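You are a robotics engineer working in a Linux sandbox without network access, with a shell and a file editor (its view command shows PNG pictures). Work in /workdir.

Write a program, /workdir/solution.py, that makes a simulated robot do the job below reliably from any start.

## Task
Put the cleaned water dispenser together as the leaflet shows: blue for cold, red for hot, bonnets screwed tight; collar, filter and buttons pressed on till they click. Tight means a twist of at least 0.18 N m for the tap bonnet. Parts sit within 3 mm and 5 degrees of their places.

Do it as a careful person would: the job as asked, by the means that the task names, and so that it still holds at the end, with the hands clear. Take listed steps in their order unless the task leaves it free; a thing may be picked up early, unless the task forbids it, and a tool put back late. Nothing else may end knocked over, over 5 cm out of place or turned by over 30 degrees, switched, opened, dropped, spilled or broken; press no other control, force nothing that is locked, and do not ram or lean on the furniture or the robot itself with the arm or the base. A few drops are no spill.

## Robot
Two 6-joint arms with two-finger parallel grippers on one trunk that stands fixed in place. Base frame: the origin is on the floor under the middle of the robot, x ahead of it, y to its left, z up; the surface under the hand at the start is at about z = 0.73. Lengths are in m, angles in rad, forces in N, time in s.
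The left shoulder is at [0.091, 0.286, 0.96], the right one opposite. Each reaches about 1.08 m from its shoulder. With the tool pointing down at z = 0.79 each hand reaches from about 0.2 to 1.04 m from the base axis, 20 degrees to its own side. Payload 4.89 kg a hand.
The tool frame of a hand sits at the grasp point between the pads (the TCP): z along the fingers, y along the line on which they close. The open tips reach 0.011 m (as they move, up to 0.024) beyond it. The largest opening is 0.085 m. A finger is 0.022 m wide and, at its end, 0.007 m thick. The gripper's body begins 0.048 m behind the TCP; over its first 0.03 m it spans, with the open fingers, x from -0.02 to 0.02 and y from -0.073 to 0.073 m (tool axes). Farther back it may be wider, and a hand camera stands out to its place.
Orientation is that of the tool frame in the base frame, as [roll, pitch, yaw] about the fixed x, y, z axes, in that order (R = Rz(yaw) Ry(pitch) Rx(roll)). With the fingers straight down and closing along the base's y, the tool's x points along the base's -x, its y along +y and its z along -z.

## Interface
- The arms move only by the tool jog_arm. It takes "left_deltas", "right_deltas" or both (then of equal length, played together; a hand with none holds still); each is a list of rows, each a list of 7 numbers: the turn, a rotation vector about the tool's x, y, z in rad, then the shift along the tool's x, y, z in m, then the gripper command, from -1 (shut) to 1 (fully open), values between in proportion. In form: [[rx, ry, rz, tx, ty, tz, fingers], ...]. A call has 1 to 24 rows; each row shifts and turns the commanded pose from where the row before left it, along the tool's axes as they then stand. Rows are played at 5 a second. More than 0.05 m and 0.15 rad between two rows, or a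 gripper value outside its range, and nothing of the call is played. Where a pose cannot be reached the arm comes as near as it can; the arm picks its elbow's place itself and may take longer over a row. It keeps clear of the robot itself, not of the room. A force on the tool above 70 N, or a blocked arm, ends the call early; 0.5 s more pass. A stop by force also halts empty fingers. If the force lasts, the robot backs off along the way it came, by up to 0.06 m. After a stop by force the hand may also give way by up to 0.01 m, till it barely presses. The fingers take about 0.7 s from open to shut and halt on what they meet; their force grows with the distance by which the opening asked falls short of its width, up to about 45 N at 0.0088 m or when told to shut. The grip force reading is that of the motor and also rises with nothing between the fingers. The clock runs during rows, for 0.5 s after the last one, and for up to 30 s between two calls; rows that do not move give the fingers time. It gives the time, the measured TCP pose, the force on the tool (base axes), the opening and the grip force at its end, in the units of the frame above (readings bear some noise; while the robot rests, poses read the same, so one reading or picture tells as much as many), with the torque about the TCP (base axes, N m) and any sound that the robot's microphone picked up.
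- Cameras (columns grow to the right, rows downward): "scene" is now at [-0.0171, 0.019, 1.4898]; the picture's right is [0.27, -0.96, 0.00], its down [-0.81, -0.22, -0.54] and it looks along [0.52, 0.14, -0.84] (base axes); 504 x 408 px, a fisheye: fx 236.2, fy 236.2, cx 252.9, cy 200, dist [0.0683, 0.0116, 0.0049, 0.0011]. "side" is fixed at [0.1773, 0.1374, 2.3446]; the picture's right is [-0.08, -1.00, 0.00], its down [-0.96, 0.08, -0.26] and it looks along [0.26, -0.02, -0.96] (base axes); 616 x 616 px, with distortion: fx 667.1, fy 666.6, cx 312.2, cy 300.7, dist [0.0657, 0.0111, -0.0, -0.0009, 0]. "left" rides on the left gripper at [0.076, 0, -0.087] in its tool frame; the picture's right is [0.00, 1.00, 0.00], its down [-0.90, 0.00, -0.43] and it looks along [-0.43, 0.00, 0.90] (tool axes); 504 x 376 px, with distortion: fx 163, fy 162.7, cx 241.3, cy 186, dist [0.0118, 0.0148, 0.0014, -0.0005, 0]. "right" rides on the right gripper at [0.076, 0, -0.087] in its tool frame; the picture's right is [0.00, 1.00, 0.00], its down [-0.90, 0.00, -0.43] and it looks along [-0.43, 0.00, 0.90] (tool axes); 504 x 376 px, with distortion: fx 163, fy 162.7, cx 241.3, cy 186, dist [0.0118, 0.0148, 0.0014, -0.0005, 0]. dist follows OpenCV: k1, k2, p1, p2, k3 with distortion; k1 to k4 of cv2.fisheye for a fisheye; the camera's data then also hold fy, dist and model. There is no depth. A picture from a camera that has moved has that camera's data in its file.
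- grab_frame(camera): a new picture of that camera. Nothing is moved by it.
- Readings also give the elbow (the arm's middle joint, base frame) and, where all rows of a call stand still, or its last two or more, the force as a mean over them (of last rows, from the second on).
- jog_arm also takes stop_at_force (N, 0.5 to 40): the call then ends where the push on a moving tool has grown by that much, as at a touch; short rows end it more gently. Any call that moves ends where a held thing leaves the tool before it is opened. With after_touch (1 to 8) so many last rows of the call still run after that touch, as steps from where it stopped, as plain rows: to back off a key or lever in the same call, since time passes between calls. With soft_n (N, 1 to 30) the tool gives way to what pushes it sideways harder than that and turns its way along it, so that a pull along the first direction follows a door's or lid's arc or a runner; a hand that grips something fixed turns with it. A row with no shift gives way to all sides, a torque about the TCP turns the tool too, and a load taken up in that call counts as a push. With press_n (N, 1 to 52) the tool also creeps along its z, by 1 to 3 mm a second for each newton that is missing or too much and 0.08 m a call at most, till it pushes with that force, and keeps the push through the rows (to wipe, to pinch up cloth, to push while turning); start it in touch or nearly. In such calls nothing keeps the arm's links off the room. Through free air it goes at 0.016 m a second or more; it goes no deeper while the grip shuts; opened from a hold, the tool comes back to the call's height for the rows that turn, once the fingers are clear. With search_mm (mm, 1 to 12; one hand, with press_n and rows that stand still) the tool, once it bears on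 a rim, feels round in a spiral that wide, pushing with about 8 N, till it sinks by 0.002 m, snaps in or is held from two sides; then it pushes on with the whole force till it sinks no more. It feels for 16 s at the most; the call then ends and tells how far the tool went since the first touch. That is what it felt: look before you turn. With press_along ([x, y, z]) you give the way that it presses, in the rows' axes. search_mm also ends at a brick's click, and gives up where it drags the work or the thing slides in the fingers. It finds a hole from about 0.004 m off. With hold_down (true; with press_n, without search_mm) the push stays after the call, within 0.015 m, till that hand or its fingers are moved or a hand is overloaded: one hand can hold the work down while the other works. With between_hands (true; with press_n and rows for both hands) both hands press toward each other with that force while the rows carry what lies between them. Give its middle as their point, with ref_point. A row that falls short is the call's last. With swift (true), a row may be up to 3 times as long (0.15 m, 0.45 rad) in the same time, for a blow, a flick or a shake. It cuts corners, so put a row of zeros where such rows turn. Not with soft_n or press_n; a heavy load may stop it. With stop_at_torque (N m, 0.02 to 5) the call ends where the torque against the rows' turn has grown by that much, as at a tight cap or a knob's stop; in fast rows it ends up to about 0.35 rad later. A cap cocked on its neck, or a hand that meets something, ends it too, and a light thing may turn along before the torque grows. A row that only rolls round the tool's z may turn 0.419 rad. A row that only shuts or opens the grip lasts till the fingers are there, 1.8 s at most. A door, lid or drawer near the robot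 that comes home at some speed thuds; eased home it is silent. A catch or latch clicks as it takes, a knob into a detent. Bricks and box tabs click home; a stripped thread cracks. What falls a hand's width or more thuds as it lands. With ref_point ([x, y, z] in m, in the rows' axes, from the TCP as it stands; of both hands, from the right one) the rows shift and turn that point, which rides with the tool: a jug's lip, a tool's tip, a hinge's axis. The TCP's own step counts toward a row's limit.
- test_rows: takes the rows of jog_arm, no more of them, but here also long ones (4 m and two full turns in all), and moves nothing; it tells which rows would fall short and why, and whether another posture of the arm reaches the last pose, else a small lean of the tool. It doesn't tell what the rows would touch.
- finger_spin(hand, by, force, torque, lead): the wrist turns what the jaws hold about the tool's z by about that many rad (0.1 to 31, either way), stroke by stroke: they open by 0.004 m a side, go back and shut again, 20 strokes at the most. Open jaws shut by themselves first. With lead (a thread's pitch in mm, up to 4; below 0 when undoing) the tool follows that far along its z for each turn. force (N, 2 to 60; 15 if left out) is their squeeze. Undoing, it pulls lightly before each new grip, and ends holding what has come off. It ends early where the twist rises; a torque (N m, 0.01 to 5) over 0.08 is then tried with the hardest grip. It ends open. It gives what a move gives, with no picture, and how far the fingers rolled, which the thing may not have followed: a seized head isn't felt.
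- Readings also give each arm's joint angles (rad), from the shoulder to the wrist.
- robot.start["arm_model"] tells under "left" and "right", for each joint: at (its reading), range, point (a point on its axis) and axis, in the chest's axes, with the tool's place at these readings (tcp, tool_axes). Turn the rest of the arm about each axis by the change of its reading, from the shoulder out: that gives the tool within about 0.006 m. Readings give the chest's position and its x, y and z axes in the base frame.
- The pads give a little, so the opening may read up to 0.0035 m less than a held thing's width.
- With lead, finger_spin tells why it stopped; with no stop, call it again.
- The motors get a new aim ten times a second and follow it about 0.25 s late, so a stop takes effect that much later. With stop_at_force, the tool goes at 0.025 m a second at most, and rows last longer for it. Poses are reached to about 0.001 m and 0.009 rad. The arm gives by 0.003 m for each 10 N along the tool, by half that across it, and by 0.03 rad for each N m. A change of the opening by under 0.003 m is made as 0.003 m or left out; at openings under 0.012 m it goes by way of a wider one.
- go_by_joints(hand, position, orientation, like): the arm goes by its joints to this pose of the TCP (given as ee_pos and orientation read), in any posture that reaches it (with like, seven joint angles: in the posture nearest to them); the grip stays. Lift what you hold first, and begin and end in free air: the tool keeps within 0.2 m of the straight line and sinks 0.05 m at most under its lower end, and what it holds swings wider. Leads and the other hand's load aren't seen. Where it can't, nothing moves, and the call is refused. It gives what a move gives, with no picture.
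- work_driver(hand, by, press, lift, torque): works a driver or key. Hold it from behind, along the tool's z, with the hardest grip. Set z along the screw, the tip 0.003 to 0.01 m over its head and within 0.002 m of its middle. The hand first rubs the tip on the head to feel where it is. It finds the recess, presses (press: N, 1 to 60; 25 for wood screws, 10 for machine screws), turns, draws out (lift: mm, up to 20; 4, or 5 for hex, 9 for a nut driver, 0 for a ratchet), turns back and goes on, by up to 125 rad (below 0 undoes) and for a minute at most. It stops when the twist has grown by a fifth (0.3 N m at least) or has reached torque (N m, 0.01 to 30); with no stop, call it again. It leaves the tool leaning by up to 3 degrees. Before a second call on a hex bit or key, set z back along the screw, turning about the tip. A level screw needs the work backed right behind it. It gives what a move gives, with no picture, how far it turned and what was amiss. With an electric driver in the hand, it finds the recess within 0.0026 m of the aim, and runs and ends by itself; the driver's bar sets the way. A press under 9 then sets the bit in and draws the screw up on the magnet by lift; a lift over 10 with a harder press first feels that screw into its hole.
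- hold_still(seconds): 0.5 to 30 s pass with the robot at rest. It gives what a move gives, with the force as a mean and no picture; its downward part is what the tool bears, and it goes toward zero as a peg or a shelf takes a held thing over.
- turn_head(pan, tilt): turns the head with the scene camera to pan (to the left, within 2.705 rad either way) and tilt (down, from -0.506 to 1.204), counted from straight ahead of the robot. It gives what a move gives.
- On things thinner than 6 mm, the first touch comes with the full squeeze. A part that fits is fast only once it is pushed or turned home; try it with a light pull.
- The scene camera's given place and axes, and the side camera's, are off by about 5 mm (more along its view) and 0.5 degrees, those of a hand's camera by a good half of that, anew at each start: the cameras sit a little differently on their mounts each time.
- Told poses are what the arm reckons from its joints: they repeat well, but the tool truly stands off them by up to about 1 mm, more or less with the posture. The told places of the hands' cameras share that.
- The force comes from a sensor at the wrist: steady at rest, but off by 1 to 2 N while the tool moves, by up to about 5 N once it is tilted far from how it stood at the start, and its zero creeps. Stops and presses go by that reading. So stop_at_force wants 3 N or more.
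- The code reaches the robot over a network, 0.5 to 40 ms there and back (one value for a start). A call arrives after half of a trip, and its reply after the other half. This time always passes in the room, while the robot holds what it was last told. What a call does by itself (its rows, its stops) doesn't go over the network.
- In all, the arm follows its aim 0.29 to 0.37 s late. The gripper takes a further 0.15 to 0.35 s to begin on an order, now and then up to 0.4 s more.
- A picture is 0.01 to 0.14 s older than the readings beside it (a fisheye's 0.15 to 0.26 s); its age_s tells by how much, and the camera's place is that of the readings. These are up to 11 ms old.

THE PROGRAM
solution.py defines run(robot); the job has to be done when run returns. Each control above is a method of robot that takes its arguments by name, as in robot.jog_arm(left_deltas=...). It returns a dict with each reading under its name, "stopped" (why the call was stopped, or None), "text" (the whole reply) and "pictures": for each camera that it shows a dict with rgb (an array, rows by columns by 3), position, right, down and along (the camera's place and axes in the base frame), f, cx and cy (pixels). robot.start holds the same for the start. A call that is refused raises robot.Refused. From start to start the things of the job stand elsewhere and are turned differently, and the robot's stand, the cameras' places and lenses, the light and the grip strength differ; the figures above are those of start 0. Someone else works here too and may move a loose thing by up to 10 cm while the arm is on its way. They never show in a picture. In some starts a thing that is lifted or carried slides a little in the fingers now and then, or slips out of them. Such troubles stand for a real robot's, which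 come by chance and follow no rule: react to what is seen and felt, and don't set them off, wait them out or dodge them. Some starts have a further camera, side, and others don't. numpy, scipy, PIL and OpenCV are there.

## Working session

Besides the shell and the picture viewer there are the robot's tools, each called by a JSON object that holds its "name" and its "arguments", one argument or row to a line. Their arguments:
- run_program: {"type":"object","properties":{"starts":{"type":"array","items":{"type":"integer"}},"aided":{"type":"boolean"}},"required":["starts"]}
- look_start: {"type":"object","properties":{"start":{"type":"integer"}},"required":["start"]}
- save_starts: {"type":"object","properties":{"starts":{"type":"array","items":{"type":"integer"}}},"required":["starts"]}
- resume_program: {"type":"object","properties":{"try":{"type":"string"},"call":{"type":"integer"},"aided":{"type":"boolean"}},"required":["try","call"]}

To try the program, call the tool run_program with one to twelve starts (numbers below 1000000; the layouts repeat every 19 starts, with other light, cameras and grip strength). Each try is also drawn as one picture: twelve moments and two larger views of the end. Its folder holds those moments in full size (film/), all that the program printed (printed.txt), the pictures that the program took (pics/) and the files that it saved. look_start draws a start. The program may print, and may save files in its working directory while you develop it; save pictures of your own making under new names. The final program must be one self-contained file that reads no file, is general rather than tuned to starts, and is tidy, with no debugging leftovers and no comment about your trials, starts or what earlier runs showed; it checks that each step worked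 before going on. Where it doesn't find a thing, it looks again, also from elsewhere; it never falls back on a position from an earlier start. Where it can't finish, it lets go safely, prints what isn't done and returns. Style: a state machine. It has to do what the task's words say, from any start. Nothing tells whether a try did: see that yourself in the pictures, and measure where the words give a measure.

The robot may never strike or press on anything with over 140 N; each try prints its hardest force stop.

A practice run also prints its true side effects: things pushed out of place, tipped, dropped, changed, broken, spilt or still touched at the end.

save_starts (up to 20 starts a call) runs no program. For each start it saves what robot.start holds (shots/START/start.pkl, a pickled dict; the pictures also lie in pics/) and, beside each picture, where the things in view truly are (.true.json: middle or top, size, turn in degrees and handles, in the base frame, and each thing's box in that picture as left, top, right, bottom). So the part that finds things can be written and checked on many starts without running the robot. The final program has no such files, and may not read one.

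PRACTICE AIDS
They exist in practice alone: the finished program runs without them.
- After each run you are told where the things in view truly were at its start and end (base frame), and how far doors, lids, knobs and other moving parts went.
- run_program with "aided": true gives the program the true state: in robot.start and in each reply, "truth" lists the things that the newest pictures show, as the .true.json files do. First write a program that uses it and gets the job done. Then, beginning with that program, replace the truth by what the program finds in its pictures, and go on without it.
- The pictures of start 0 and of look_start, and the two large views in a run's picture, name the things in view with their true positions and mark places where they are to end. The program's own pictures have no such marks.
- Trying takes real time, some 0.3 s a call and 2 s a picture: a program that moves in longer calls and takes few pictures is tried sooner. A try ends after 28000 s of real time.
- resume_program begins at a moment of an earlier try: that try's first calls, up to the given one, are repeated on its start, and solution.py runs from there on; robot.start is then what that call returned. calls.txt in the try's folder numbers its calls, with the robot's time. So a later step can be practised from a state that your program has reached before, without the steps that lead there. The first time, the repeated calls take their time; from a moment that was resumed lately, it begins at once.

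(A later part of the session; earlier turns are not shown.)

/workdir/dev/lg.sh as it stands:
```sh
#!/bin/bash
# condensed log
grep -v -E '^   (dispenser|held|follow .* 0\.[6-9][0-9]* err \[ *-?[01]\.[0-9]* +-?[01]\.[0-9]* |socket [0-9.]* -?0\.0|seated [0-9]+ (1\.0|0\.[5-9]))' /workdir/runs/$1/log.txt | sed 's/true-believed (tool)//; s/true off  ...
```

{"name": "run_program", "arguments": {
  "starts": [95,98,99,100,101,106,107,108,109,110,111,112],
  "aided": true
}}

```text
start 95: the program ran to its end; ended at 1243 s after 601 calls; force stops 0; side effects: none; picture: runs/023_start95/film.png
truly, at the start (base frame, m): tank baffle middle [0.589, 0.503, 0.756], turned -92.0 degrees; tap valve middle [0.462, -0.051, 0.759], turned -124.0 degrees; tap spring middle [0.688, 0.382, 0.742], turned 71.0 degrees; tap valve middle [0.48, 0.249, 0.759], turned 142.0 degrees; tap spring middle [0.615, 0.375, 0.742], turned 70.0 degrees; drip pan middle [0.427, 0.364, 0.742], turned -94.0 degrees; drip grille middle [0.54, -0.372, 0.741], turned 39.0 degrees; bottle collar middle [0.637, -0.22, 0.758], turned -178.0 degrees; air filter middle [0.676, -0.083, 0.743], turned -122.0 degrees; tap bonnet middle [0.784, -0.002, 0.74], turned 23.0 degrees; tap button middle [0.673, 0.274, 0.738], turned 87.0 degrees; tap bonnet middle [0.561, -0.059, 0.74], turned -161.0 degrees; tap button middle [0.47, -0.174, 0.738], turned -146.0 degrees; desk water dispenser middle [0.57, 0.1, 0.837], turned -90.0 degrees
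truly, at the end (base frame, m): tank baffle middle [0.617, 0.1, 0.886], turned -87.0 degrees; tap valve middle [0.469, 0.136, 0.891], turned -123.0 degrees; tap spring middle [0.469, 0.136, 0.888], turned 72.0 degrees; tap valve middle [0.47, 0.066, 0.891], turned 139.0 degrees; tap spring middle [0.469, 0.066, 0.888], turned 73.0 degrees; drip pan middle [0.47, 0.1, 0.746], turned 90.0 degrees; drip grille middle [0.47, 0.098, 0.765], turned 89.0 degrees; bottle collar middle [0.617, 0.1, 0.945], turned 177.0 degrees; air filter middle [0.544, 0.028, 0.948], turned -148.0 degrees; tap bonnet middle [0.47, 0.135, 0.895], turned -3.0 degrees; tap button middle [0.469, 0.136, 0.919], turned 126.0 degrees; tap bonnet middle [0.469, 0.065, 0.895], turned 160.0 degrees; tap button middle [0.47, 0.066, 0.919], turned -145.0 degrees
The dispenser is put together.

start 98: the program ran to its end; ended at 2919 s after 1499 calls; force stops 0; side effects: none; picture: runs/023_start98/film.png
truly, at the start (base frame, m): tank baffle middle [0.709, -0.302, 0.756], turned 6.0 degrees; tap valve middle [0.704, -0.2, 0.759], turned -69.0 degrees; tap spring middle [0.888, -0.293, 0.742], turned 136.0 degrees; tap valve middle [0.647, -0.194, 0.759], turned 77.0 degrees; tap spring middle [0.946, -0.217, 0.742], turned -4.0 degrees; drip pan middle [0.841, -0.471, 0.742], turned 109.0 degrees; drip grille middle [0.887, 0.299, 0.741], turned -16.0 degrees; bottle collar middle [0.706, 0.318, 0.758], turned 168.0 degrees; air filter middle [0.643, 0.184, 0.743], turned -125.0 degrees; tap bonnet middle [0.905, 0.158, 0.74], turned -35.0 degrees; tap button middle [0.843, -0.237, 0.738], turned -111.0 degrees; tap bonnet middle [0.806, 0.116, 0.74], turned -97.0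 degrees; tap button middle [0.86, 0.081, 0.738], turned 117.0 degrees; leaflet middle [0.472, -0.341, 0.863], turned 102.0 degrees; desk water dispenser middle [0.78, -0.05, 0.837], turned 90.0 degrees; pack of surface wipes middle [0.4, 0.43, 0.756], turned 98.0 degrees
truly, at the end (base frame, m): tank baffle middle [0.734, -0.049, 0.886], turned 167.0 degrees; tap valve middle [0.881, -0.083, 0.891], turned -86.0 degrees; tap spring middle [0.881, -0.083, 0.888], turned 25.0 degrees; tap valve middle [0.881, -0.014, 0.891], turned -59.0 degrees; tap spring middle [0.881, -0.013, 0.888], turned -43.0 degrees; drip pan middle [0.891, -0.049, 0.746], turned 90.0 degrees; drip grille middle [0.887, 0.299, 0.741], turned -16.0 degrees; bottle collar middle [0.734, -0.049, 0.945], turned 8.0 degrees; air filter middle [0.806, 0.023, 0.948], turned 71.0 degrees; tap bonnet middle [0.881, -0.014, 0.895], turned 75.0 degrees; tap button middle [0.881, -0.083, 0.919], turned 61.0 degrees; tap bonnet middle [0.881, -0.084, 0.895], turned -33.0 degrees; tap button middle [0.881, -0.014, 0.919], turned -168.0 degrees; leaflet middle [0.472, -0.341, 0.863], turned 102.0 degrees
hot spring: it stops 35 mm too high
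cold bonnet: it stops 16 mm too high
drip pan: it does not find the rail
drip pan: it does not find the rail
drip pan: it does not find the rail
drip pan: it does not find the rail
drip pan: it does not find the rail
drip pan: it does not find the rail
drip pan: it does not find the rail
drip pan: it does not find the rail
drip pan: it does not find the rail
Not done: drip pan, grille

start 99: the program ran to its end; ended at 1942 s after 963 calls; force stops 0; side effects: none; picture: runs/023_start99/film.png
truly, at the start (base frame, m): tank baffle middle [0.774, -0.162, 0.756], turned 42.0 degrees; tap valve middle [0.889, 0.439, 0.759], turned 113.0 degrees; tap spring middle [0.637, 0.004, 0.742], turned 97.0 degrees; tap valve middle [0.912, -0.16, 0.759], turned -158.0 degrees; tap spring middle [0.995, -0.044, 0.742], turned -156.0 degrees; drip pan middle [0.833, -0.332, 0.742], turned -175.0 degrees; drip grille middle [0.922, 0.292, 0.741], turned 88.0 degrees; bottle collar middle [0.663, 0.491, 0.758], turned -9.0 degrees; air filter middle [1.008, 0.142, 0.743], turned 34.0 degrees; tap bonnet middle [0.71, 0.241, 0.74], turned -129.0 degrees; tap button middle [0.948, -0.028, 0.738], turned -170.0 degrees; tap bonnet middle [0.745, 0.31, 0.74], turned -27.0 degrees; tap button middle [0.543, 0.285, 0.738], turned -26.0 degrees; leaflet middle [0.484, -0.243, 0.863], turned 85.0 degrees; desk water dispenser middle [0.83, 0.1, 0.837], turned 90.0 degrees
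truly, at the end (base frame, m): tank baffle middle [0.785, 0.104, 0.886], turned -149.0 degrees; tap valve middle [0.935, 0.076, 0.891], turned 31.0 degrees; tap valve middle [0.931, 0.146, 0.891], turned 38.0 degrees; tap spring middle [0.932, 0.147, 0.888], turned 22.0 degrees; drip pan middle [0.941, 0.139, 0.753], turned -90.0 degrees; drip grille middle [0.922, 0.292, 0.741], turned 88.0 degrees; bottle collar middle [0.786, 0.104, 0.945], turned -159.0 degrees; air filter middle [0.855, 0.179, 0.948], turned 54.0 degrees; tap bonnet middle [0.931, 0.146, 0.895], turned -94.0 degrees; tap button middle [0.935, 0.076, 0.919], turned -164.0 degrees; tap bonnet middle [0.934, 0.076, 0.895], turned 39.0 degrees; tap button middle [0.931, 0.146, 0.919], turned 116.0 degrees; leaflet middle [0.484, -0.243, 0.863], turned 85.0 degrees
hot valve: it stops 32 mm too high
hot spring: the part is no longer where it was
hot bonnet: the dispenser is no longer where it was
drip pan: it does not find the rail
drip pan: the left hand is hemmed in
drip pan: the left hand is hemmed in
drip pan: the left hand is hemmed in
drip pan: the left hand is hemmed in
drip pan: the left hand is hemmed in
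drip pan: the left hand is hemmed in
drip pan: the left hand is hemmed in
drip pan: the left hand is hemmed in
Not done: drip pan, grille

start 100: the program ran to its end; ended at 1521 s after 755 calls; force stops 0; side effects: none; picture: runs/023_start100/film.png
truly, at the start (base frame, m): tank baffle middle [0.639, -0.42, 0.756], turned -153.0 degrees; tap valve middle [0.743, 0.237, 0.759], turned 63.0 degrees; tap spring middle [0.763, -0.336, 0.742], turned -177.0 degrees; tap valve middle [0.631, -0.327, 0.759], turned 97.0 degrees; tap spring middle [0.666, -0.558, 0.742], turned 77.0 degrees; drip pan middle [0.832, -0.474, 0.742], turned -121.0 degrees; drip grille middle [0.858, 0.15, 0.741], turned -139.0 degrees; bottle collar middle [0.62, 0.165, 0.758], turned 59.0 degrees; air filter middle [0.836, 0.038, 0.743], turned 124.0 degrees; tap bonnet middle [0.757, 0.31, 0.74], turned -113.0 degrees; tap button middle [0.763, -0.235, 0.738], turned -125.0 degrees; tap bonnet middle [0.575, 0.317, 0.74], turned -102.0 degrees; tap button middle [0.601, 0.024, 0.738], turned 93.0 degrees; leaflet middle [0.409, -0.428, 0.863], turned 84.0 degrees; desk water dispenser middle [0.73, -0.1, 0.837], turned 90.0 degrees
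truly, at the end (base frame, m): tank baffle middle [0.686, -0.1, 0.886], turned -4.0 degrees; tap valve middle [0.831, -0.134, 0.891], turned -102.0 degrees; tap spring middle [0.831, -0.134, 0.888], turned -32.0 degrees; tap valve middle [0.832, -0.065, 0.891], turned -93.0 degrees; tap spring middle [0.832, -0.066, 0.888], turned -128.0 degrees; drip pan middle [0.832, -0.1, 0.746], turned 89.0 degrees; drip grille middle [0.833, -0.101, 0.76], turned -91.0 degrees; bottle collar middle [0.685, -0.1, 0.945], turned -108.0 degrees; air filter middle [0.757, -0.028, 0.948], turned -26.0 degrees; tap bonnet middle [0.832, -0.065, 0.895], turned -136.0 degrees; tap button middle [0.831, -0.134, 0.919], turned -75.0 degrees; tap bonnet middle [0.832, -0.135, 0.895], turned -78.0 degrees; tap button middle [0.832, -0.065, 0.919], turned -118.0 degrees; leaflet middle [0.409, -0.428, 0.863], turned 84.0 degrees
hot bonnet: the part is no longer where it was
The dispenser is put together.

start 101: the program ran to its end; ended at 1353 s after 651 calls; force stops 0; side effects: none; picture: runs/023_start101/film.png
truly, at the start (base frame, m): tank baffle middle [0.611, 0.275, 0.756], turned -43.0 degrees; tap valve middle [0.669, -0.323, 0.759], turned -69.0 degrees; tap spring middle [0.717, 0.184, 0.742], turned -153.0 degrees; tap valve middle [0.419, 0.151, 0.759], turned -85.0 degrees; tap spring middle [0.645, 0.105, 0.742], turned 54.0 degrees; drip pan middle [0.494, 0.109, 0.742], turned -75.0 degrees; drip grille middle [0.56, -0.292, 0.741], turned -66.0 degrees; bottle collar middle [0.779, -0.466, 0.758], turned -87.0 degrees; air filter middle [0.403, -0.377, 0.743], turned -118.0 degrees; tap bonnet middle [0.748, -0.248, 0.74], turned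 -22.0 degrees; tap button middle [0.387, 0.013, 0.738], turned 53.0 degrees; tap bonnet middle [0.466, -0.238, 0.74], turned 142.0 degrees; tap button middle [0.365, -0.119, 0.738], turned 107.0 degrees; desk water dispenser middle [0.57, -0.1, 0.837], turned -90.0 degrees
truly, at the end (base frame, m): tap valve middle [0.469, -0.064, 0.891], turned -70.0 degrees; tap valve middle [0.469, -0.134, 0.891], turned -83.0 degrees; tap spring middle [0.47, -0.065, 0.888], turned 54.0 degrees; drip pan middle [0.47, -0.099, 0.746], turned -90.0 degrees; drip grille middle [0.469, -0.098, 0.76], turned -90.0 degrees; bottle collar middle [0.616, -0.1, 0.945], turned -88.0 degrees; air filter middle [0.544, -0.172, 0.948], turned -119.0 degrees; tap bonnet middle [0.47, -0.064, 0.895], turned -2.0 degrees; tap button middle [0.469, -0.064, 0.919], turned 47.0 degrees; tap bonnet middle [0.469, -0.134, 0.895], turned 151.0 degrees; tap button middle [0.469, -0.134, 0.919], turned 85.0 degrees
The dispenser is put together.

start 106: the program ran to its end; ended at 1248 s after 613 calls; force stops 0; side effects: none; picture: runs/023_start106/film.png
truly, at the start (base frame, m): tank baffle middle [0.796, 0.451, 0.756], turned 16.0 degrees; tap valve middle [0.499, 0.194, 0.759], turned 97.0 degrees; tap spring middle [0.74, 0.222, 0.742], turned 147.0 degrees; tap valve middle [0.49, -0.058, 0.759], turned 106.0 degrees; tap spring middle [0.849, 0.039, 0.742], turned 65.0 degrees; drip pan middle [0.585, 0.477, 0.742], turned -33.0 degrees; drip grille middle [0.522, -0.245, 0.741], turned -109.0 degrees; bottle collar middle [0.821, -0.195, 0.758], turned 111.0 degrees; air filter middle [0.944, 0.025, 0.743], turned 46.0 degrees; tap bonnet middle [0.665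, -0.317, 0.74], turned 174.0 degrees; tap button middle [0.884, 0.142, 0.738], turned 74.0 degrees; tap bonnet middle [0.586, -0.066, 0.74], turned -146.0 degrees; tap button middle [0.504, -0.124, 0.738], turned -137.0 degrees; desk water dispenser middle [0.67, 0.1, 0.837], turned -90.0 degrees
truly, at the end (base frame, m): tank baffle middle [0.717, 0.1, 0.886], turned 18.0 degrees; tap valve middle [0.569, 0.135, 0.891], turned 89.0 degrees; tap spring middle [0.568, 0.136, 0.888], turned -111.0 degrees; tap valve middle [0.569, 0.065, 0.891], turned 100.0 degrees; tap spring middle [0.569, 0.064, 0.888], turned -49.0 degrees; drip pan middle [0.57, 0.101, 0.746], turned 90.0 degrees; drip grille middle [0.571, 0.1, 0.76], turned -90.0 degrees; bottle collar middle [0.716, 0.1, 0.945], turned 116.0 degrees; air filter middle [0.644, 0.028, 0.948], turned -3.0 degrees; tap bonnet middle [0.569, 0.136, 0.895], turned -171.0 degrees; tap button middle [0.569, 0.135, 0.919], turned -142.0 degrees; tap bonnet middle [0.569, 0.066, 0.895], turned -149.0 degrees; tap button middle [0.569, 0.065, 0.919], turned -135.0 degrees
The dispenser is put together.

start 107: the program ran to its end; ended at 1354 s after 660 calls; force stops 0; side effects: none; picture: runs/023_start107/film.png
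truly, at the start (base frame, m): tank baffle middle [0.705, 0.339, 0.756], turned 141.0 degrees; tap valve middle [0.649, -0.221, 0.759], turned 47.0 degrees; tap spring middle [0.484, 0.235, 0.742], turned -178.0 degrees; tap valve middle [0.622, 0.109, 0.759], turned -34.0 degrees; tap spring middle [0.67, 0.165, 0.742], turned -41.0 degrees; drip pan middle [0.766, 0.145, 0.742], turned 127.0 degrees; drip grille middle [0.639, -0.335, 0.741], turned 91.0 degrees; bottle collar middle [0.822, -0.473, 0.758], turned -78.0 degrees; air filter middle [0.511, -0.301, 0.743], turned -106.0 degrees; tap bonnet middle [0.539, -0.225, 0.74], turned 84.0 degrees; tap button middle [0.578, 0.154, 0.738], turned 128.0 degrees; tap bonnet middle [0.749, -0.197, 0.74], turned -45.0 degrees; tap button middle [0.494, 0.089, 0.738], turned -47.0 degrees; desk water dispenser middle [0.67, -0.05, 0.837], turned -90.0 degrees
truly, at the end (base frame, m): tank baffle middle [0.717, -0.05, 0.886], turned 145.0 degrees; tap valve middle [0.569, -0.016, 0.891], turned 21.0 degrees; tap spring middle [0.569, -0.086, 0.888], turned -179.0 degrees; tap valve middle [0.569, -0.086, 0.891], turned -6.0 degrees; tap spring middle [0.569, -0.017, 0.888], turned -72.0 degrees; drip pan middle [0.57, -0.051, 0.746], turned -90.0 degrees; drip grille middle [0.571, -0.05, 0.76], turned 90.0 degrees; bottle collar middle [0.716, -0.05, 0.945], turned -79.0 degrees; air filter middle [0.645, -0.123, 0.948], turned -113.0 degrees; tap bonnet middle [0.569, -0.016, 0.895], turned 104.0 degrees; tap button middle [0.569, -0.016, 0.919], turned 125.0 degrees; tap bonnet middle [0.569, -0.086, 0.895], turned -83.0 degrees; tap button middle [0.569, -0.086, 0.919], turned -48.0 degrees
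The dispenser is put together.

start 108: the program ran to its end; ended at 1423 s after 816 calls; force stops 0; side effects: none; picture: runs/023_start108/film.png
truly, at the start (base frame, m): tank baffle middle [0.81, -0.297, 0.756], turned -29.0 degrees; tap valve middle [0.719, 0.245, 0.759], turned -164.0 degrees; tap spring middle [0.926, -0.299, 0.742], turned 134.0 degrees; tap valve middle [0.581, 0.007, 0.759], turned 135.0 degrees; tap spring middle [0.713, -0.294, 0.742], turned -79.0 degrees; drip pan middle [0.807, -0.154, 0.742], turned 157.0 degrees; drip grille middle [0.844, 0.389, 0.741], turned 97.0 degrees; bottle collar middle [0.623, 0.368, 0.758], turned 57.0 degrees; air filter middle [0.601, 0.134, 0.743], turned -136.0 degrees; tap bonnet middle [0.92, 0.253, 0.74], turned -110.0 degrees; tap button middle [0.921, -0.221, 0.738], turned 129.0 degrees; tap bonnet middle [0.965, 0.086, 0.74], turned 57.0 degrees; tap button middle [0.797, 0.267, 0.738], turned 159.0 degrees; leaflet middle [0.488, -0.239, 0.863], turned 89.0 degrees; desk water dispenser middle [0.78, 0.05, 0.837], turned 90.0 degrees; pack of surface wipes middle [0.4, 0.53, 0.756], turned 98.0 degrees
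truly, at the end (base frame, m): tank baffle middle [0.733, 0.05, 0.886], turned 127.0 degrees; tap valve middle [0.88, 0.015, 0.891], turned -20.0 degrees; tap spring middle [0.926, -0.299, 0.742], turned 134.0 degrees; tap valve middle [0.88, 0.084, 0.891], turned 61.0 degrees; tap spring middle [0.648, -0.152, 0.742], turned -73.0 degrees; drip pan middle [0.807, -0.154, 0.742], turned 157.0 degrees; drip grille middle [0.844, 0.389, 0.741], turned 97.0 degrees; bottle collar middle [0.733, 0.05, 0.945], turned -108.0 degrees; air filter middle [0.805, 0.122, 0.948], turned 76.0 degrees; tap bonnet middle [0.92, 0.253, 0.74], turned -110.0 degrees; tap button middle [0.921, -0.221, 0.738], turned 129.0 degrees; tap bonnet middle [0.965, 0.086, 0.74], turned 57.0 degrees; tap button middle [0.797, 0.267, 0.738], turned 159.0 degrees; leaflet middle [0.488, -0.239, 0.863], turned 89.0 degrees
collar: it slipped out of the fingers
cold spring: it stops 34 mm too high
cold spring: the part is no longer where it was
cold spring: the part is no longer where it was
cold spring: the part is no longer where it was
cold spring: the part is no longer where it was
cold spring: the part is no longer where it was
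cold spring: the part is no longer where it was
cold spring: the part is no longer where it was
cold spring: the part is no longer where it was
Not done: cold spring, hot spring, cold bonnet, hot bonnet, cold button, hot button, drip pan, grille

start 109: the program ran to its end; ended at 1463 s after 736 calls; force stops 0; side effects: none; picture: runs/023_start109/film.png
truly, at the start (base frame, m): tank baffle middle [0.767, 0.301, 0.756], turned 164.0 degrees; tap valve middle [0.546, 0.076, 0.759], turned -28.0 degrees; tap spring middle [0.857, 0.268, 0.742], turned 135.0 degrees; tap valve middle [0.551, -0.182, 0.759], turned -17.0 degrees; tap spring middle [0.708, 0.185, 0.742], turned -13.0 degrees; drip pan middle [0.579, 0.225, 0.742], turned 105.0 degrees; drip grille middle [0.653, -0.297, 0.741], turned 118.0 degrees; bottle collar middle [0.912, -0.392, 0.758], turned 6.0 degrees; air filter middle [0.798, -0.143, 0.743], turned 88.0 degrees; tap bonnet middle [0.907, -0.135, 0.74], turned 66.0 degrees; tap button middle [0.769, 0.402, 0.738], turned 0.0 degrees; tap bonnet middle [0.671, -0.182, 0.74], turned 144.0 degrees; tap button middle [0.533, -0.022, 0.738], turned 104.0 degrees; desk water dispenser middle [0.72, 0.0, 0.837], turned -90.0 degrees
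truly, at the end (base frame, m): tank baffle middle [0.767, 0.0, 0.886], turned 165.0 degrees; tap valve middle [0.619, 0.035, 0.891], turned -48.0 degrees; tap spring middle [0.618, -0.035, 0.888], turned 148.0 degrees; tap valve middle [0.619, -0.035, 0.891], turned -14.0 degrees; tap spring middle [0.618, 0.035, 0.888], turned -2.0 degrees; drip pan middle [0.62, -0.001, 0.746], turned -90.0 degrees; drip grille middle [0.621, 0.001, 0.765], turned -90.0 degrees; bottle collar middle [0.766, 0.0, 0.945], turned 3.0 degrees; air filter middle [0.694, -0.072, 0.948], turned 84.0 degrees; tap bonnet middle [0.619, -0.035, 0.895], turned -2.0 degrees; tap button middle [0.619, 0.035, 0.919], turned 1.0 degrees; tap bonnet middle [0.619, 0.035, 0.895], turned 132.0 degrees; tap button middle [0.619, -0.035, 0.919], turned 66.0 degrees
filter: the part is no longer where it was
grille: the dispenser is no longer where it was
The dispenser is put together.

start 110: the program ran to its end; ended at 1859 s after 999 calls; force stops 0; side effects: none; picture: runs/023_start110/film.png
truly, at the start (base frame, m): tank baffle middle [0.686, 0.397, 0.756], turned 117.0 degrees; tap valve middle [0.503, -0.234, 0.759], turned 54.0 degrees; tap spring middle [0.613, 0.21, 0.742], turned 92.0 degrees; tap valve middle [0.668, 0.25, 0.759], turned 58.0 degrees; tap spring middle [0.545, 0.157, 0.742], turned -61.0 degrees; drip pan middle [0.477, 0.324, 0.742], turned 110.0 degrees; drip grille middle [0.446, -0.34, 0.741], turned 91.0 degrees; bottle collar middle [0.792, -0.202, 0.758], turned -97.0 degrees; air filter middle [0.443, -0.129, 0.743], turned 154.0 degrees; tap bonnet middle [0.594, -0.317, 0.74], turned -4.0 degrees; tap button middle [0.738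, 0.13, 0.738], turned 105.0 degrees; tap bonnet middle [0.446, -0.183, 0.74], turned 75.0 degrees; tap button middle [0.68, -0.345, 0.738], turned 13.0 degrees; desk water dispenser middle [0.62, 0.0, 0.837], turned -90.0 degrees; leaflet middle [0.912, 0.346, 0.863], turned -104.0 degrees
truly, at the end (base frame, m): tank baffle middle [0.666, 0.0, 0.886], turned 119.0 degrees; tap valve middle [0.519, 0.035, 0.891], turned 56.0 degrees; tap spring middle [0.518, 0.035, 0.888], turned 97.0 degrees; tap valve middle [0.519, -0.035, 0.891], turned 61.0 degrees; tap spring middle [0.519, -0.036, 0.888], turned -40.0 degrees; drip pan middle [0.477, 0.324, 0.742], turned 110.0 degrees; drip grille middle [0.446, -0.34, 0.741], turned 91.0 degrees; bottle collar middle [0.666, 0.0, 0.945], turned -102.0 degrees; air filter middle [0.593, -0.072, 0.948], turned -139.0 degrees; tap bonnet middle [0.519, 0.035, 0.895], turned 2.0 degrees; tap button middle [0.519, 0.035, 0.919], turned 175.0 degrees; tap bonnet middle [0.518, -0.035, 0.895], turned 88.0 degrees; tap button middle [0.519, -0.035, 0.919], turned 15.0 degrees
drip pan: the part is no longer where it was
drip pan: the part is no longer where it was
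drip pan: the part is no longer where it was
drip pan: the part is no longer where it was
drip pan: the part is no longer where it was
drip pan: the part is no longer where it was
drip pan: the part is no longer where it was
drip pan: the part is no longer where it was
drip pan: the part is no longer where it was
Not done: drip pan, grille

start 111: the program ran to its end; ended at 1223 s after 583 calls; force stops 0; side effects: none; picture: runs/023_start111/film.png
truly, at the start (base frame, m): tank baffle middle [0.66, 0.366, 0.756], turned 99.0 degrees; tap valve middle [0.44, 0.174, 0.759], turned 96.0 degrees; tap spring middle [0.633, 0.197, 0.742], turned 101.0 degrees; tap valve middle [0.487, -0.087, 0.759], turned -87.0 degrees; tap spring middle [0.346, 0.046, 0.742], turned 120.0 degrees; drip pan middle [0.48, 0.323, 0.742], turned 89.0 degrees; drip grille middle [0.361, -0.257, 0.741], turned -75.0 degrees; bottle collar middle [0.641, -0.148, 0.758], turned -48.0 degrees; air filter middle [0.507, -0.128, 0.743], turned -81.0 degrees; tap bonnet middle [0.491, -0.284, 0.74], turned 36.0 degrees; tap button middle [0.486, 0.434, 0.738], turned -112.0 degrees; tap bonnet middle [0.334, -0.068, 0.74], turned 156.0 degrees; tap button middle [0.432, -0.087, 0.738], turned -11.0 degrees; desk water dispenser middle [0.52, 0.05, 0.837], turned -90.0 degrees
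truly, at the end (base frame, m): tank baffle middle [0.567, 0.05, 0.886], turned 94.0 degrees; tap valve middle [0.42, 0.086, 0.891], turned 149.0 degrees; tap spring middle [0.418, 0.017, 0.888], turned -165.0 degrees; tap valve middle [0.419, 0.017, 0.891], turned -151.0 degrees; tap spring middle [0.42, 0.087, 0.888], turned -168.0 degrees; drip pan middle [0.42, 0.051, 0.746], turned -90.0 degrees; drip grille middle [0.419, 0.052, 0.76], turned -90.0 degrees; bottle collar middle [0.566, 0.05, 0.945], turned -43.0 degrees; air filter middle [0.494, -0.021, 0.948], turned -49.0 degrees; tap bonnet middle [0.419, 0.017, 0.895], turned 54.0 degrees; tap button middle [0.42, 0.086, 0.919], turned 171.0 degrees; tap bonnet middle [0.419, 0.087, 0.895], turned 172.0 degrees; tap button middle [0.419, 0.017, 0.919], turned -10.0 degrees
The dispenser is put together.

start 112: the program ran to its end; ended at 1307 s after 635 calls; force stops 0; side effects: none; picture: runs/023_start112/film.png
truly, at the start (base frame, m): tank baffle middle [0.672, 0.421, 0.756], turned 130.0 degrees; tap valve middle [0.738, -0.1, 0.759], turned -105.0 degrees; tap spring middle [0.639, 0.244, 0.742], turned 42.0 degrees; tap valve middle [0.58, 0.152, 0.759], turned -125.0 degrees; tap spring middle [0.731, 0.229, 0.742], turned -53.0 degrees; drip pan middle [0.457, 0.225, 0.742], turned -118.0 degrees; drip grille middle [0.528, -0.396, 0.741], turned -179.0 degrees; bottle collar middle [0.704, -0.359, 0.758], turned -97.0 degrees; air filter middle [0.456, -0.321, 0.743], turned -90.0 degrees; tap bonnet middle [0.459, -0.188, 0.74], turned -82.0 degrees; tap button middle [0.764, 0.083, 0.738], turned 165.0 degrees; tap bonnet middle [0.382, -0.172, 0.74], turned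 169.0 degrees; tap button middle [0.411, -0.374, 0.738], turned 33.0 degrees; desk water dispenser middle [0.57, 0.0, 0.837], turned -90.0 degrees
truly, at the end (base frame, m): tank baffle middle [0.616, 0.0, 0.886], turned 132.0 degrees; tap valve middle [0.47, 0.035, 0.891], turned 120.0 degrees; tap spring middle [0.468, 0.035, 0.888], turned 34.0 degrees; tap valve middle [0.469, -0.035, 0.891], turned -71.0 degrees; tap spring middle [0.468, -0.036, 0.888], turned -53.0 degrees; drip pan middle [0.47, 0.0, 0.746], turned 90.0 degrees; drip grille middle [0.471, 0.0, 0.76], turned 90.0 degrees; bottle collar middle [0.616, 0.0, 0.945], turned -96.0 degrees; air filter middle [0.544, -0.072, 0.948], turned -92.0 degrees; tap bonnet middle [0.469, -0.035, 0.895], turned -66.0 degrees; tap button middle [0.47, 0.035, 0.919], turned 92.0 degrees; tap bonnet middle [0.469, 0.035, 0.895], turned 178.0 degrees; tap button middle [0.469, -0.035, 0.919], turned 30.0 degrees
The dispenser is put together.
```

```bash
cd /workdir; for s in 95 109 100 101 106 107 111 112; do echo == $s; sed -n '/^drip pan t/,$p' runs/023_start$s/log.txt | grep -E 'rail|down|slid|nudged|DONE|seated|grille|drip' | cut -c1-130 | tr -s ' '; done
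```

```text
== 95
drip pan t 982 cpu 45 left cost 0.6 lean -40 -40 
 rail [152.9 76.2 19.9] [ 0.8 1.4 -0.1]
 down 1.1 [153. 75.4 11.1] [ 1. -0.3 -0.6]
 slid [144.8 0.2 4.3] [ 0.2 0.1 -0.3]
 DONE [ 0. -0. 0.] tilt 0 []
 seated [ 0.7 -0.7 0. ] 119 0.97
grille t 1069 cpu 48 right cost 1.9 lean 50 50 
 down 0.9 [2.1 0.3 2.3]
 nudged (1, 0, 0) 0.001 left False [ 40. -45.]
 DONE [4. 3. 8.5] tilt 0 []
 seated [-0.2 -0.5 0. ] 109 0.86
 nudged (1, 0, 0) 0.007 left False [ 40. -45.]
 DONE [0. 2. 4.5] tilt 4 []
 seated [-1.7 1.2 0. ] 107 0.76
== 109
drip pan t 1064 cpu 58 left cost 0.5 lean -40 -40 
 rail [153.1 78.9 19.8] [ 2.9 4.4 -1.8]
 down 1.1 [153. 78.4 11.3] [ 2.9 3. -1.4]
 slid [144.4 3.4 5.3] [ 1.7 3.4 -1.4]
 DONE [-1. 1. 0.] tilt 0 []
 seated [-1.1 1.5 0. ] 115 0.98
grille t 1145 cpu 61 right cost 2.3 lean -45 -45 
grille: the dispenser is no longer where it was
grille t 1284 cpu 69 right cost 1.7 lean 55 55 
 down 0.6 [-1.1 0.4 1. ]
 nudged (1, 0, 0) 0.001 right False [-30. -40.]
 DONE [-1. -2. 4.5] tilt 4 []
 seated [-2.9 -0.7 0. ] 106 0.74
 nudged (1, 0, 0) 0.007 right False [-30. -45.]
 DONE [-2. -1. 4.5] tilt 4 []
 seated [-2.5 -0.6 0. ] 108 0.45
 seated [-0.2 -1.2 0. ] 90 0.77
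== 100
drip pan t 1245 cpu 47 right cost 1.0 lean -35 -35 
 rail [153.5 -76.3 19.8] [-2.2 1.7 -0.5]
 down 1.0 [153.8 -76.1 11.2] [-2. 0.7 -0.5]
 slid [145.8 -0.8 5.7] [-1.6 0.4 -0.6]
 DONE [0. 0. 0.] tilt 0 []
 seated [1.1 0.7 0. ] 105 0.89
grille t 1326 cpu 50 left cost 0.5 lean 0 0 SPOT
grille t 1355 cpu 52 left cost 1.4 lean 55 55 
 down 0.5 [-0.4 0.3 -0.4]
 nudged (1, 0, 0) 0.001 right False [ 90. -45.]
 DONE [ 1. -1. -0.5] tilt 0 []
 seated [1.7 0.3 0. ] 106 1.0
 nudged (1, 0, 0) 0.007 right False [ 90. -45.]
 DONE [ 1. -1. -0.5] tilt 0 []
 seated [1.4 0.4 0. ] 103 1.0
== 101
drip pan t 1008 cpu 41 right cost 0.5 lean -40 -40 
 rail [152.8 -76.2 19.3] [ 0.3 -1.5 -1.8]
 down 0.8 [152.9 -75.2 10.8] [-0.1 -0.3 -0.7]
 slid [144. -0.8 4.7] [-2.6 0.9 -1.1]
 DONE [-1. -1. 0.] tilt 0 []
 seated [0.6 1. 0. ] 118 0.99
grille t 1103 cpu 44 right cost 1.7 lean 55 55 
 down 0.2 [1.7 2. 0.9]
 nudged (1, 0, 0) 0.001 right False [-40. -45.]
 DONE [ 0. -2. 4.5] tilt 11 []
 seated [-2. 0.3 0. ] 105 0.47
 seated [-1.5 0.3 0. ] 106 0.5
 nudged (0, 1, 0) 0.0 left False [ 60. -35.]
 DONE [ 0. -2. 4.5] tilt 11 []
 seated [3. 0.4 0. ] 107 0.86
 seated [-2.2 0.2 0. ] 106 0.48
 nudged (0, -1, 0) 0.0 right False [-30. -40.]
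 DONE [ 0. -2. 4.5] tilt 11 []
 seated [2.6 0.3 0. ] 106 0.84
 nudged (1, 0, 0) 0.007 right False [-40. -45.]
 DONE [ 0. -2. -0.5] tilt 0 []
 seated [0.7 0.5 0. ] 106 1.0
== 106
drip pan t 984 cpu 43 left cost 0.6 lean 55 55 
 rail [153.2 -80.3 19.6] [ 0.3 -1.1 0.1]
 down 1.2 [152.8 -79. 11.1] [ 0. -0.4 0.7]
 slid [144. -4. 4.8] [-0.4 -0.1 0.7]
 DONE [-1. -1. 0.] tilt 0 []
 seated [-0.2 -0.9 0. ] 123 0.98
grille t 1045 cpu 47 left cost 0.9 lean 0 0 SPOT
grille t 1087 cpu 48 left cost 1.4 lean 55 55 
 down 1.2 [0.2 0. 0.7]
 nudged (1, 0, 0) 0.001 right False [-20. -40.]
 DONE [-1. -0. 4.5] tilt 11 []
 seated [1.1 0.1 0. ] 111 0.84
 nudged (1, 0, 0) 0.007 right False [-20. -40.]
 DONE [-2. -0. -0.5] tilt 0 []
 seated [-1.5 0.1 0. ] 109 1.0
== 107
drip pan t 1034 cpu 42 left cost 0.7 lean -40 -40 
 rail [153.4 77.6 20.3] [-0.9 -0.7 -0.3]
 down 0.7 [153.4 77. 10.7] [-0.6 -0.8 0. ]
 slid [144.6 2.5 4.4] [-1.1 -1.4 0. ]
 DONE [-1. 1. 0.] tilt 0 []
 seated [-0.8 3.8 0. ] 118 0.97
 seated [-1.1 3.7 0. ] 118 0.99
 nudged (1, 0, 0) 0.001 left False [ 30. -40.]
 DONE [-1. 1. 0.] tilt 0 []
 seated [-0.7 3.7 0. ] 117 0.97
 seated [-1.1 3.6 0. ] 117 0.97
 nudged (0, 1, 0) 0.0 left False [ 30. -40.]
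 DONE [-1. -0. 0.] tilt 0 []
 seated [-1. 2.6 0. ] 120 0.98
grille t 1191 cpu 51 right cost 0.9 lean 0 0 SPOT
grille t 1238 cpu 52 left cost 1.4 lean 55 55 
 down -0.2 [-1.7 1.5 2.5]
 nudged (1, 0, 0) 0.001 left False [ 30. -40.]
 DONE [-2. -1. -0.5] tilt 0 []
 seated [-1.4 1.7 0. ] 108 1.0
 nudged (1, 0, 0) 0.007 left False [ 30. -45.]
 DONE [-2. -1. -0.5] tilt 0 []
 seated [-1.4 1.5 0. ] 108 1.0
== 111
drip pan t 1016 cpu 43 left cost 0.8 lean -35 -35 
 rail [153. 74.8 20.2] [-2.4 1.6 -0.6]
 down 1.1 [153.2 74.2 11.1] [-2. 0.9 -1. ]
 slid [145.2 -1.3 4.7] [-5.3 1.4 -0.1]
 DONE [-1. -0. 0.] tilt 0 []
 seated [0.4 0.4 0. ] 119 0.97
grille t 1093 cpu 45 right cost 1.8 lean 55 55 
 down 0.5 [ 0.8 1.8 -0.3]
 nudged (1, 0, 0) 0.001 left False [ 30. -40.]
 DONE [ 0. -1. -0.5] tilt 0 []
 seated [ 1.6 -0. 0. ] 107 1.0
 nudged (1, 0, 0) 0.007 left False [ 30. -45.]
 DONE [ 0. -1. -0.5] tilt 0 []
 seated [1. 0.2 0. ] 108 1.0
== 112
drip pan t 1079 cpu 56 left cost 0.7 lean -40 -40 
 rail [152.8 74.7 19.3] [ 0.7 0.9 -1.6]
 down 0.7 [152.1 74.3 10.8] [ 0.1 0.3 -1. ]
 slid [144.6 -0.9 4.3] [-0.5 -0.2 0. ]
 DONE [-1. -0. 0.] tilt 0 []
 seated [-0.9 0.6 0. ] 117 0.98
grille t 1156 cpu 58 right cost 1.5 lean 55 55 
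 down 0.4 [-1.8 -1.4 -0.4]
 nudged (1, 0, 0) 0.001 right False [-30. -40.]
 DONE [-1. -0. 4.5] tilt 11 []
 seated [0.3 0.1 0. ] 109 0.84
 nudged (1, 0, 0) 0.007 right False [-30. -45.]
 DONE [-2. -0. -0.5] tilt 0 []
 seated [-1.2 0.3 0. ] 109 1.0
```

```bash
cd /workdir; echo == 98; dev/lg.sh 023_start98 150 | tr -s ' ' | head -90
```

```text
== 98
SEARCHED t 116 views 18 parts 13 D err [1.4 0.7 0. ] ['col 0.89', 'pan 0.87', 'but 0.82', 'fil 0.81', 'gri 0.76', 'bon 0.76', 'baf 0.75', 'bon 0.74', 
baffle t 153 cpu 25 right cost 0.9 lean 0 0 
 aligned [-1.3 -0.3 -0.1] tilt 0 off [-0. 1.]
 down 0.0 [ 0.2 -0.6 1.2]
 DONE [1. 0. 0.] tilt 0 []
collar t 214 cpu 26 left cost 0.1 lean 0 0 
 aligned [-2.7 0.4 0.1] tilt 0 off [-2. -1.]
 down 5.6 [2.1 1.7 0.1]
 searched 0.7 [-2.3 0.5 1.3]
 snap at 25
 DONE [-0. 0. -0.] tilt 0 ['snap']
filter t 276 cpu 27 left cost 0.3 lean 0 0 
 aligned [-2.6 -0.3 0.5] tilt 1 off [-2. 0.]
 down 7.5 [0.4 0.6 0.6]
 searched 0.5 [0.8 0.2 1.2]
 snap at 25
 DONE [ 0. 0. -0.] tilt 0 ['snap']
cold valve t 342 cpu 28 right cost 1.7 lean -20 -20 
 aligned [ 2.6 0.1 -0.8] tilt 0 off [ 1. -2.]
 down 0.0 [-1.4 0.2 4.2]
 DONE [ 0. -1. 0.] tilt 0 []
hot valve t 385 cpu 30 right cost 1.7 lean 20 20 
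 aligned [-0.7 0.4 0.2] tilt 0 off [0. 1.]
 down 25.1 [ 1.4 -1.1 0.8]
 searched -0.2 [-0.7 1.8 4.1]
 DONE [ 1. -1. 0.] tilt 0 []
cold spring t 445 cpu 31 right cost 1.1 lean 10 10 
 follow [ 0.4 -0.9 0. ] 0.67 err [-0.5 2.2 -0.1] 
 follow [-0.2 -0.2 0. ] 0.47 err [-0.6 1.9 -0.1] 
 aligned [-0.4 0. 0.4] tilt 0 off [1. 1.]
 down 0.4 [-0.3 -0.3 0.7]
 DONE [0. 0. 0.] tilt 0 []
hot spring t 486 cpu 32 right cost 1.8 lean 10 10 
 follow [ 0.4 -0.3 0. ] 0.3 err [1.4 0.1 0.3] 
 aligned [-1.9 -0.5 -0.7] tilt 0 off [-1. 2.]
 down 34.8 [ 0.8 -0.3 1.7]
 searched 34.9 [ 0.3 -0.6 2. ]
hot spring: it stops 35 mm too high
 at t 539 D [141.7 34.9 227.5] w 0.0137 ['snap']
SEARCHED t 623 views 12 parts 7 D err None ['pan 0.89', 'gri 0.80', 'but 0.76', 'but 0.75', 'bon 0.74', 'bon 0.70', 'spr 0.43'] {'left': array([ 2.8, 
hot spring t 643 cpu 41 right cost 1.2 lean 10 10 
 follow [1.3 0.7 0. ] 0.6 err [-2.8 1.2 -0.5] 
 follow [0.1 0. 0. ] 0.33 err [-2.9 1.3 -0.5] 
 aligned [ 1.3 -0.3 0.8] tilt 1 off [2. 1.]
 down 9.2 [ 0.2 -0.4 1.5]
 searched -1.3 [-3. -0.5 6.5]
 DONE [0. 1. 0.] tilt 0 []
cold bonnet t 722 cpu 44 left cost 0.8 lean 0 0 SPOT
cold bonnet t 772 cpu 45 right cost 3.0 lean -10 -10 
 aligned [0.2 0.5 0.1] tilt 1 off [1. 2.]
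 down 15.7 [-0.7 -0.1 2.2]
 searched 15.9 [-0.5 -0.3 2.8]
cold bonnet: it stops 16 mm too high
 at t 818 D [144.8 -32.7 203.2] w 0.0355 ['snap']
SEARCHED t 903 views 12 parts 6 D err None ['pan 0.89', 'gri 0.85', 'bon 0.79', 'but 0.77', 'but 0.75', 'bon 0.69'] {'left': array([ 2.8, -3.5, -3.7, 
cold bonnet t 925 cpu 52 right cost 3.0 lean -10 -10 
 aligned [-0.4 0.5 0.1] tilt 0 off [1. 1.]
 down 6.2 [-0.7 -0.2 2.1]
 searched -0.1 [-0.4 -0.1 5.1]
 tight 0.38 after 19.2 stroke 1.6
 DONE [0. 0. 0.5] tilt 0 []
hot bonnet t 1146 cpu 54 left cost 4.8 lean 20 20 
 aligned [-1.6 0.5 -0.5] tilt 0 off [0. 0.]
 down 0.3 [ 5.9 -1.5 0.1]
 tight 0.32 after 18.7 stroke 0.7
 DONE [0. 0. 0.5] tilt 0 []
cold button t 1447 cpu 56 right cost 0.8 lean 10 10 
 aligned [-0.4 0.4 0.3] tilt 1 off [0. 0.]
 down 0.5 [-0.4 -0.1 1.7]
 snap at 15
 DONE [0. 0. 0.] tilt 0 ['snap']
 seated 0 None
hot button t 1516 cpu 58 left cost 1.6 lean 20 20 
 aligned [-1.9 0.3 -1. ] tilt 0 off [-1. 0.]
 down 6.9 [ 1.7 -0.5 0.4]
 searched -0.1 [ 1.6 -0.2 3.2]
 snap at 15
 DONE [0. 0. 0.] tilt 0 ['snap']
 seated 0 None
drip pan t 1602 cpu 60 right cost 0.5 lean 0 0 SPOT
drip pan t 1654 cpu 62 left cost 0.5 lean -45 -45 
 follow [-4.4 -2. 0. ] 0.53 err [ 3.8 3.1 -3.8] 
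 aligned [-4.7 -0.2 5.6] tilt 0 off [ 1. -7.]
 dipped [153.4 69.8 20.6] [2. 0.9 0. ]
drip pan: it does not find the rail
 at t 1686 D [180.9 63.8 54.3] w 0.0029 ['snap']
SEARCHED t 1777 views 12 parts 2 D err None ['pan 0.86', 'gri 0.79'] {'left': array([ 2.8, -3.5, -3.7, 2.1, 2.7, -1.2]), 'right': array([-2.1, -1.2,
drip pan t 1797 cpu 71 left cost 0.5 lean -45 -45 
 follow [-3. -3. 0.] 0.64 err [ 3.4 3.6 -3.3] 
 aligned [-4. -0.3 3.6] tilt 1 off [ 1. -5.]
```

```bash
cd /workdir; echo == 99; dev/lg.sh 023_start99 150 | tr -s ' ' | sed -n '1p;/^cold valve t/,$p' | head -80; echo == 108;  dev/lg.sh 023_start108 170 | tr -s ' ' | sed -n '/^cold spring t/,$p' | head -18;  echo == 110;  dev/lg.sh 023_start110 150 | tr -s ' ' | sed -n '/^drip pan t/,$p' | head -6
```

```text
== 99
SEARCHED t 115 views 18 parts 13 D err [0.2 1.7 0. ] ['gri 0.84', 'col 0.82', 'bon 0.81', 'but 0.80', 'bon 0.80', 'but 0.79', 'baf 0.76', 'fil 0.72', 
cold valve t 350 cpu 29 left cost 1.3 lean 20 20 
 follow [-0.3 -1. 0. ] 0.92 err [2. 0.4 0.7] 
 follow [-0.1 0.1 0. ] 0.92 err [2.2 0.3 0.8] 
 aligned [-1.7 0.6 -0.5] tilt 0 off [-2. 1.]
 down 29.7 [0.1 0.1 1.6]
 searched -0.0 [3.1 1.8 2.6]
 DONE [1. 0. 0.] tilt 0 []
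hot valve t 427 cpu 30 right cost 3.2 lean 40 40 
 follow [ 0.3 -2.2 0. ] 0.89 err [-2.4 1.8 -2. ] 
 follow [0.1 0.2 0. ] 0.85 err [-2.2 1.9 -1.9] 
 aligned [ 2.4 -0.2 2.2] tilt 0 off [2. 4.]
 down 33.1 [0.3 0.9 1. ]
 searched 32.5 [-0.6 0.4 0.3]
hot valve: it stops 32 mm too high
 at t 470 D [141.2 28.8 230.6] w 0.0068 ['snap']
SEARCHED t 554 views 12 parts 9 D err None ['pan 0.90', 'bon 0.80', 'but 0.77', 'bon 0.76', 'gri 0.75', 'but 0.73', 'val 0.59', 'spr 0.51', 'spr 0.43'
hot valve t 572 cpu 40 left cost 1.0 lean 10 10 
 aligned [ 0.4 0.4 -0.7] tilt 0 off [0. 1.]
 down -0.6 [-1. 0. 1.9]
 DONE [0. 1. 0.] tilt 0 []
cold spring t 614 cpu 41 left cost 2.0 lean 20 20 
 aligned [-0.5 0.5 -0.8] tilt 0 off [-1. 1.]
 down -1.3 [-1.1 0. 1.7]
 DONE [1. 1. 0.] tilt 0 []
 seated 12 0.46
hot spring t 675 cpu 45 right cost 6.1 lean -40 -40 SPOT
 follow [-0.9 0.1 0. ] 0.59 err [-0.4 0.2 0.3] 
 follow [2. 0.8 0. ] 0.19 err [-2. 0.3 1.7] 
hot spring: the part is no longer where it was
 at t 682 D [ 202.4 -148.1 45.9] w 0.0279 ['snap']
SEARCHED t 753 views 12 parts 7 D err None ['pan 0.90', 'bon 0.80', 'but 0.77', 'bon 0.76', 'but 0.76', 'gri 0.75', 'spr 0.50'] {'left': array([-2.1, 
hot spring t 778 cpu 54 right cost 6.2 lean -40 -40 SPOT
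 follow [1.3 1. 0. ] 0.2 err [-2. 0.4 1.6] 
hot spring t 831 cpu 56 left cost 1.2 lean 10 10 
 follow [-3. 1.7 0. ] 0.56 err [0.2 1.8 0. ] 
 follow [1.3 0.1 0. ] 0.49 err [-1.1 1.9 -0.2] 
 aligned [ 0.4 1. -0.3] tilt 0 off [1. 1.]
 down 0.8 [-1.1 0.5 1.3]
 DONE [1. 1. 0.] tilt 0 []
 seated 12 0.36
cold bonnet t 874 cpu 57 left cost 4.3 lean -20 -20 
 follow [-1. 1. 0.] 0.92 err [ 2.8 0.1 -1. ] 
 follow [ 0.2 -0.4 0. ] 0.86 err [ 2.4 -0. -0.9] 
 aligned [-1.9 -0.3 0.8] tilt 0 off [2. 2.]
 down 6.2 [-1. 0.7 2.3]
 searched 0.1 [-0.9 1.1 5.5]
 tight 0.39 after 20.1 stroke 1.0
 DONE [-0.6 0.3 0.5] tilt 0 []
hot bonnet t 1166 cpu 58 left cost 4.7 lean -10 -10 
 follow [-0.4 0.6 0. ] 0.81 err [ 2.4 -0.1 -0.4] 
 follow [-0.3 -0. 0. ] 0.64 err [ 2.5 -0.2 -0.4] 
hot bonnet: the dispenser is no longer where it was
 at t 1186 D [143.8 32.8 246.3] w 0.036 ['snap']
SEARCHED t 1268 views 12 parts 5 D err None ['pan 0.89', 'gri 0.78', 'but 0.77', 'but 0.76', 'bon 0.76'] {'left': array([-2.1, 1. , 1.6, 0.6, -2. ,
hot bonnet t 1288 cpu 65 left cost 3.5 lean -10 -10 
 aligned [-1.7 -0.5 -0.2] tilt 0 off [ 1.6 -1.8]
 down 5.9 [-0.7 0.6 1.3]
 searched -0.2 [-0.6 0.6 4. ]
 tight 0.49 after 19.1 stroke 1.2
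 DONE [-0.4 0.3 0.5] tilt 0 []
cold button t 1538 cpu 66 right cost 3.1 lean 30 30 
 follow [-1.7 -3.8 0. ] 0.89 err [-2.1 1.7 -1.2] 
 follow [ 0. -0.6 0. ] 0.88 err [-2.5 2.2 -1.4] 
 aligned [2. 0.1 1.3] tilt 0 off [ 0.4 -0.8]
 down 0.4 [ 0.1 -0.3 1.4]
 snap at 15
 DONE [0.4 0.2 0. ] tilt 0 ['snap']
 seated 0 None
hot button t 1606 cpu 68 left cost 1.0 lean 10 10 
 aligned [-0.4 0.5 -0.2] tilt 0 off [-0.4 -1.7]
 down 7.8 [-0.6 0.1 -0.1]
 searched 0.4 [-0.4 0.5 1.5]
 snap at 25
 DONE [-0.4 0.3 0. ] tilt 0 ['snap']
 seated 0 None
drip pan t 1670 cpu 70 right cost 0.6 lean 0 0 SPOT
 follow [0.3 0.4 0. ] 0.58 err [-1.1 0.5 0. ] 
drip pan t 1742 cpu 86 left cost 0.9 lean 50 50 
 aligned [ 1.7 -0.1 1.9] tilt 0 off [-0.1 -4.9]
== 108
cold spring t 567 cpu 40 right cost 1.5 lean 20 20 
 follow [1.8 1.3 0. ] 0.43 err [-1.8 1.9 -0.7] 
 follow [ 0.2 -0.2 0. ] 0.22 err [-2. 1.8 -0.7] 
 aligned [ 2.3 -0.5 0.4] tilt 0 off [ 2. -1.]
 down 34.4 [-0.1 1.7 2.3]
 searched 34.5 [-0.4 1.7 2.9]
cold spring: it stops 34 mm too high
 at t 616 D [139.1 -33.9 228.3] w 0.0137 ['snap']
SEARCHED t 701 views 12 parts 8 D err None ['pan 0.85', 'gri 0.83', 'bon 0.78', 'but 0.72', 'but 0.70', 'bon 0.66', 'spr 0.36', 'spr 0.35'] {'left': array([ 0.1, 1.2, -3
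cold spring t 718 cpu 48 left cost 1.3 lean 10 10 
 follow [-1.9 -1.5 0. ] 0.35 err [-0.1 -1.3 -0. ] 
 follow [-0. 0.7 0. ] 0.15 err [ 0.3 -0.8 0. ] 
cold spring: the part is no longer where it was
 at t 722 D [ -86.3 -202.9 45.6] w 0.0279 ['snap']
SEARCHED t 792 views 12 parts 8 D err None ['pan 0.83', 'gri 0.82', 'bon 0.80', 'but 0.75', 'bon 0.74', 'but 0.73', 'spr 0.45', 'spr 0.36'] {'left': array([ 0.1, 1.2, -3
cold spring t 816 cpu 57 left cost 1.3 lean 10 10 
 follow [-0.6 -2. 0. ] 0.39 err [-0.6 -1.4 -0.1] 
 follow [-0.2 0.4 0. ] 0.19 err [-0.2 -1.2 -0. ] 
== 110
drip pan t 1024 cpu 41 left cost 1.1 lean -35 -35 
 follow [-0.5 -1.4 0. ] 0.5 err [ 1.4 2.7 -1. ] 
 follow [0. 0. 0.] 0.0 err [ 1.4 2.7 -1. ] 
drip pan: the part is no longer where it was
 at t 1033 D [ 196.8 -264.4 47. ] w 0.0168 ['snap']
SEARCHED t 1104 views 12 parts 2 D err [0.9 1.3 0. ] ['pan 0.90', 'gri 0.89'] {'left': array([-1. , 2.3, -2.1, 2.7, 2.8, -0.9]), 'right': array([-1
```

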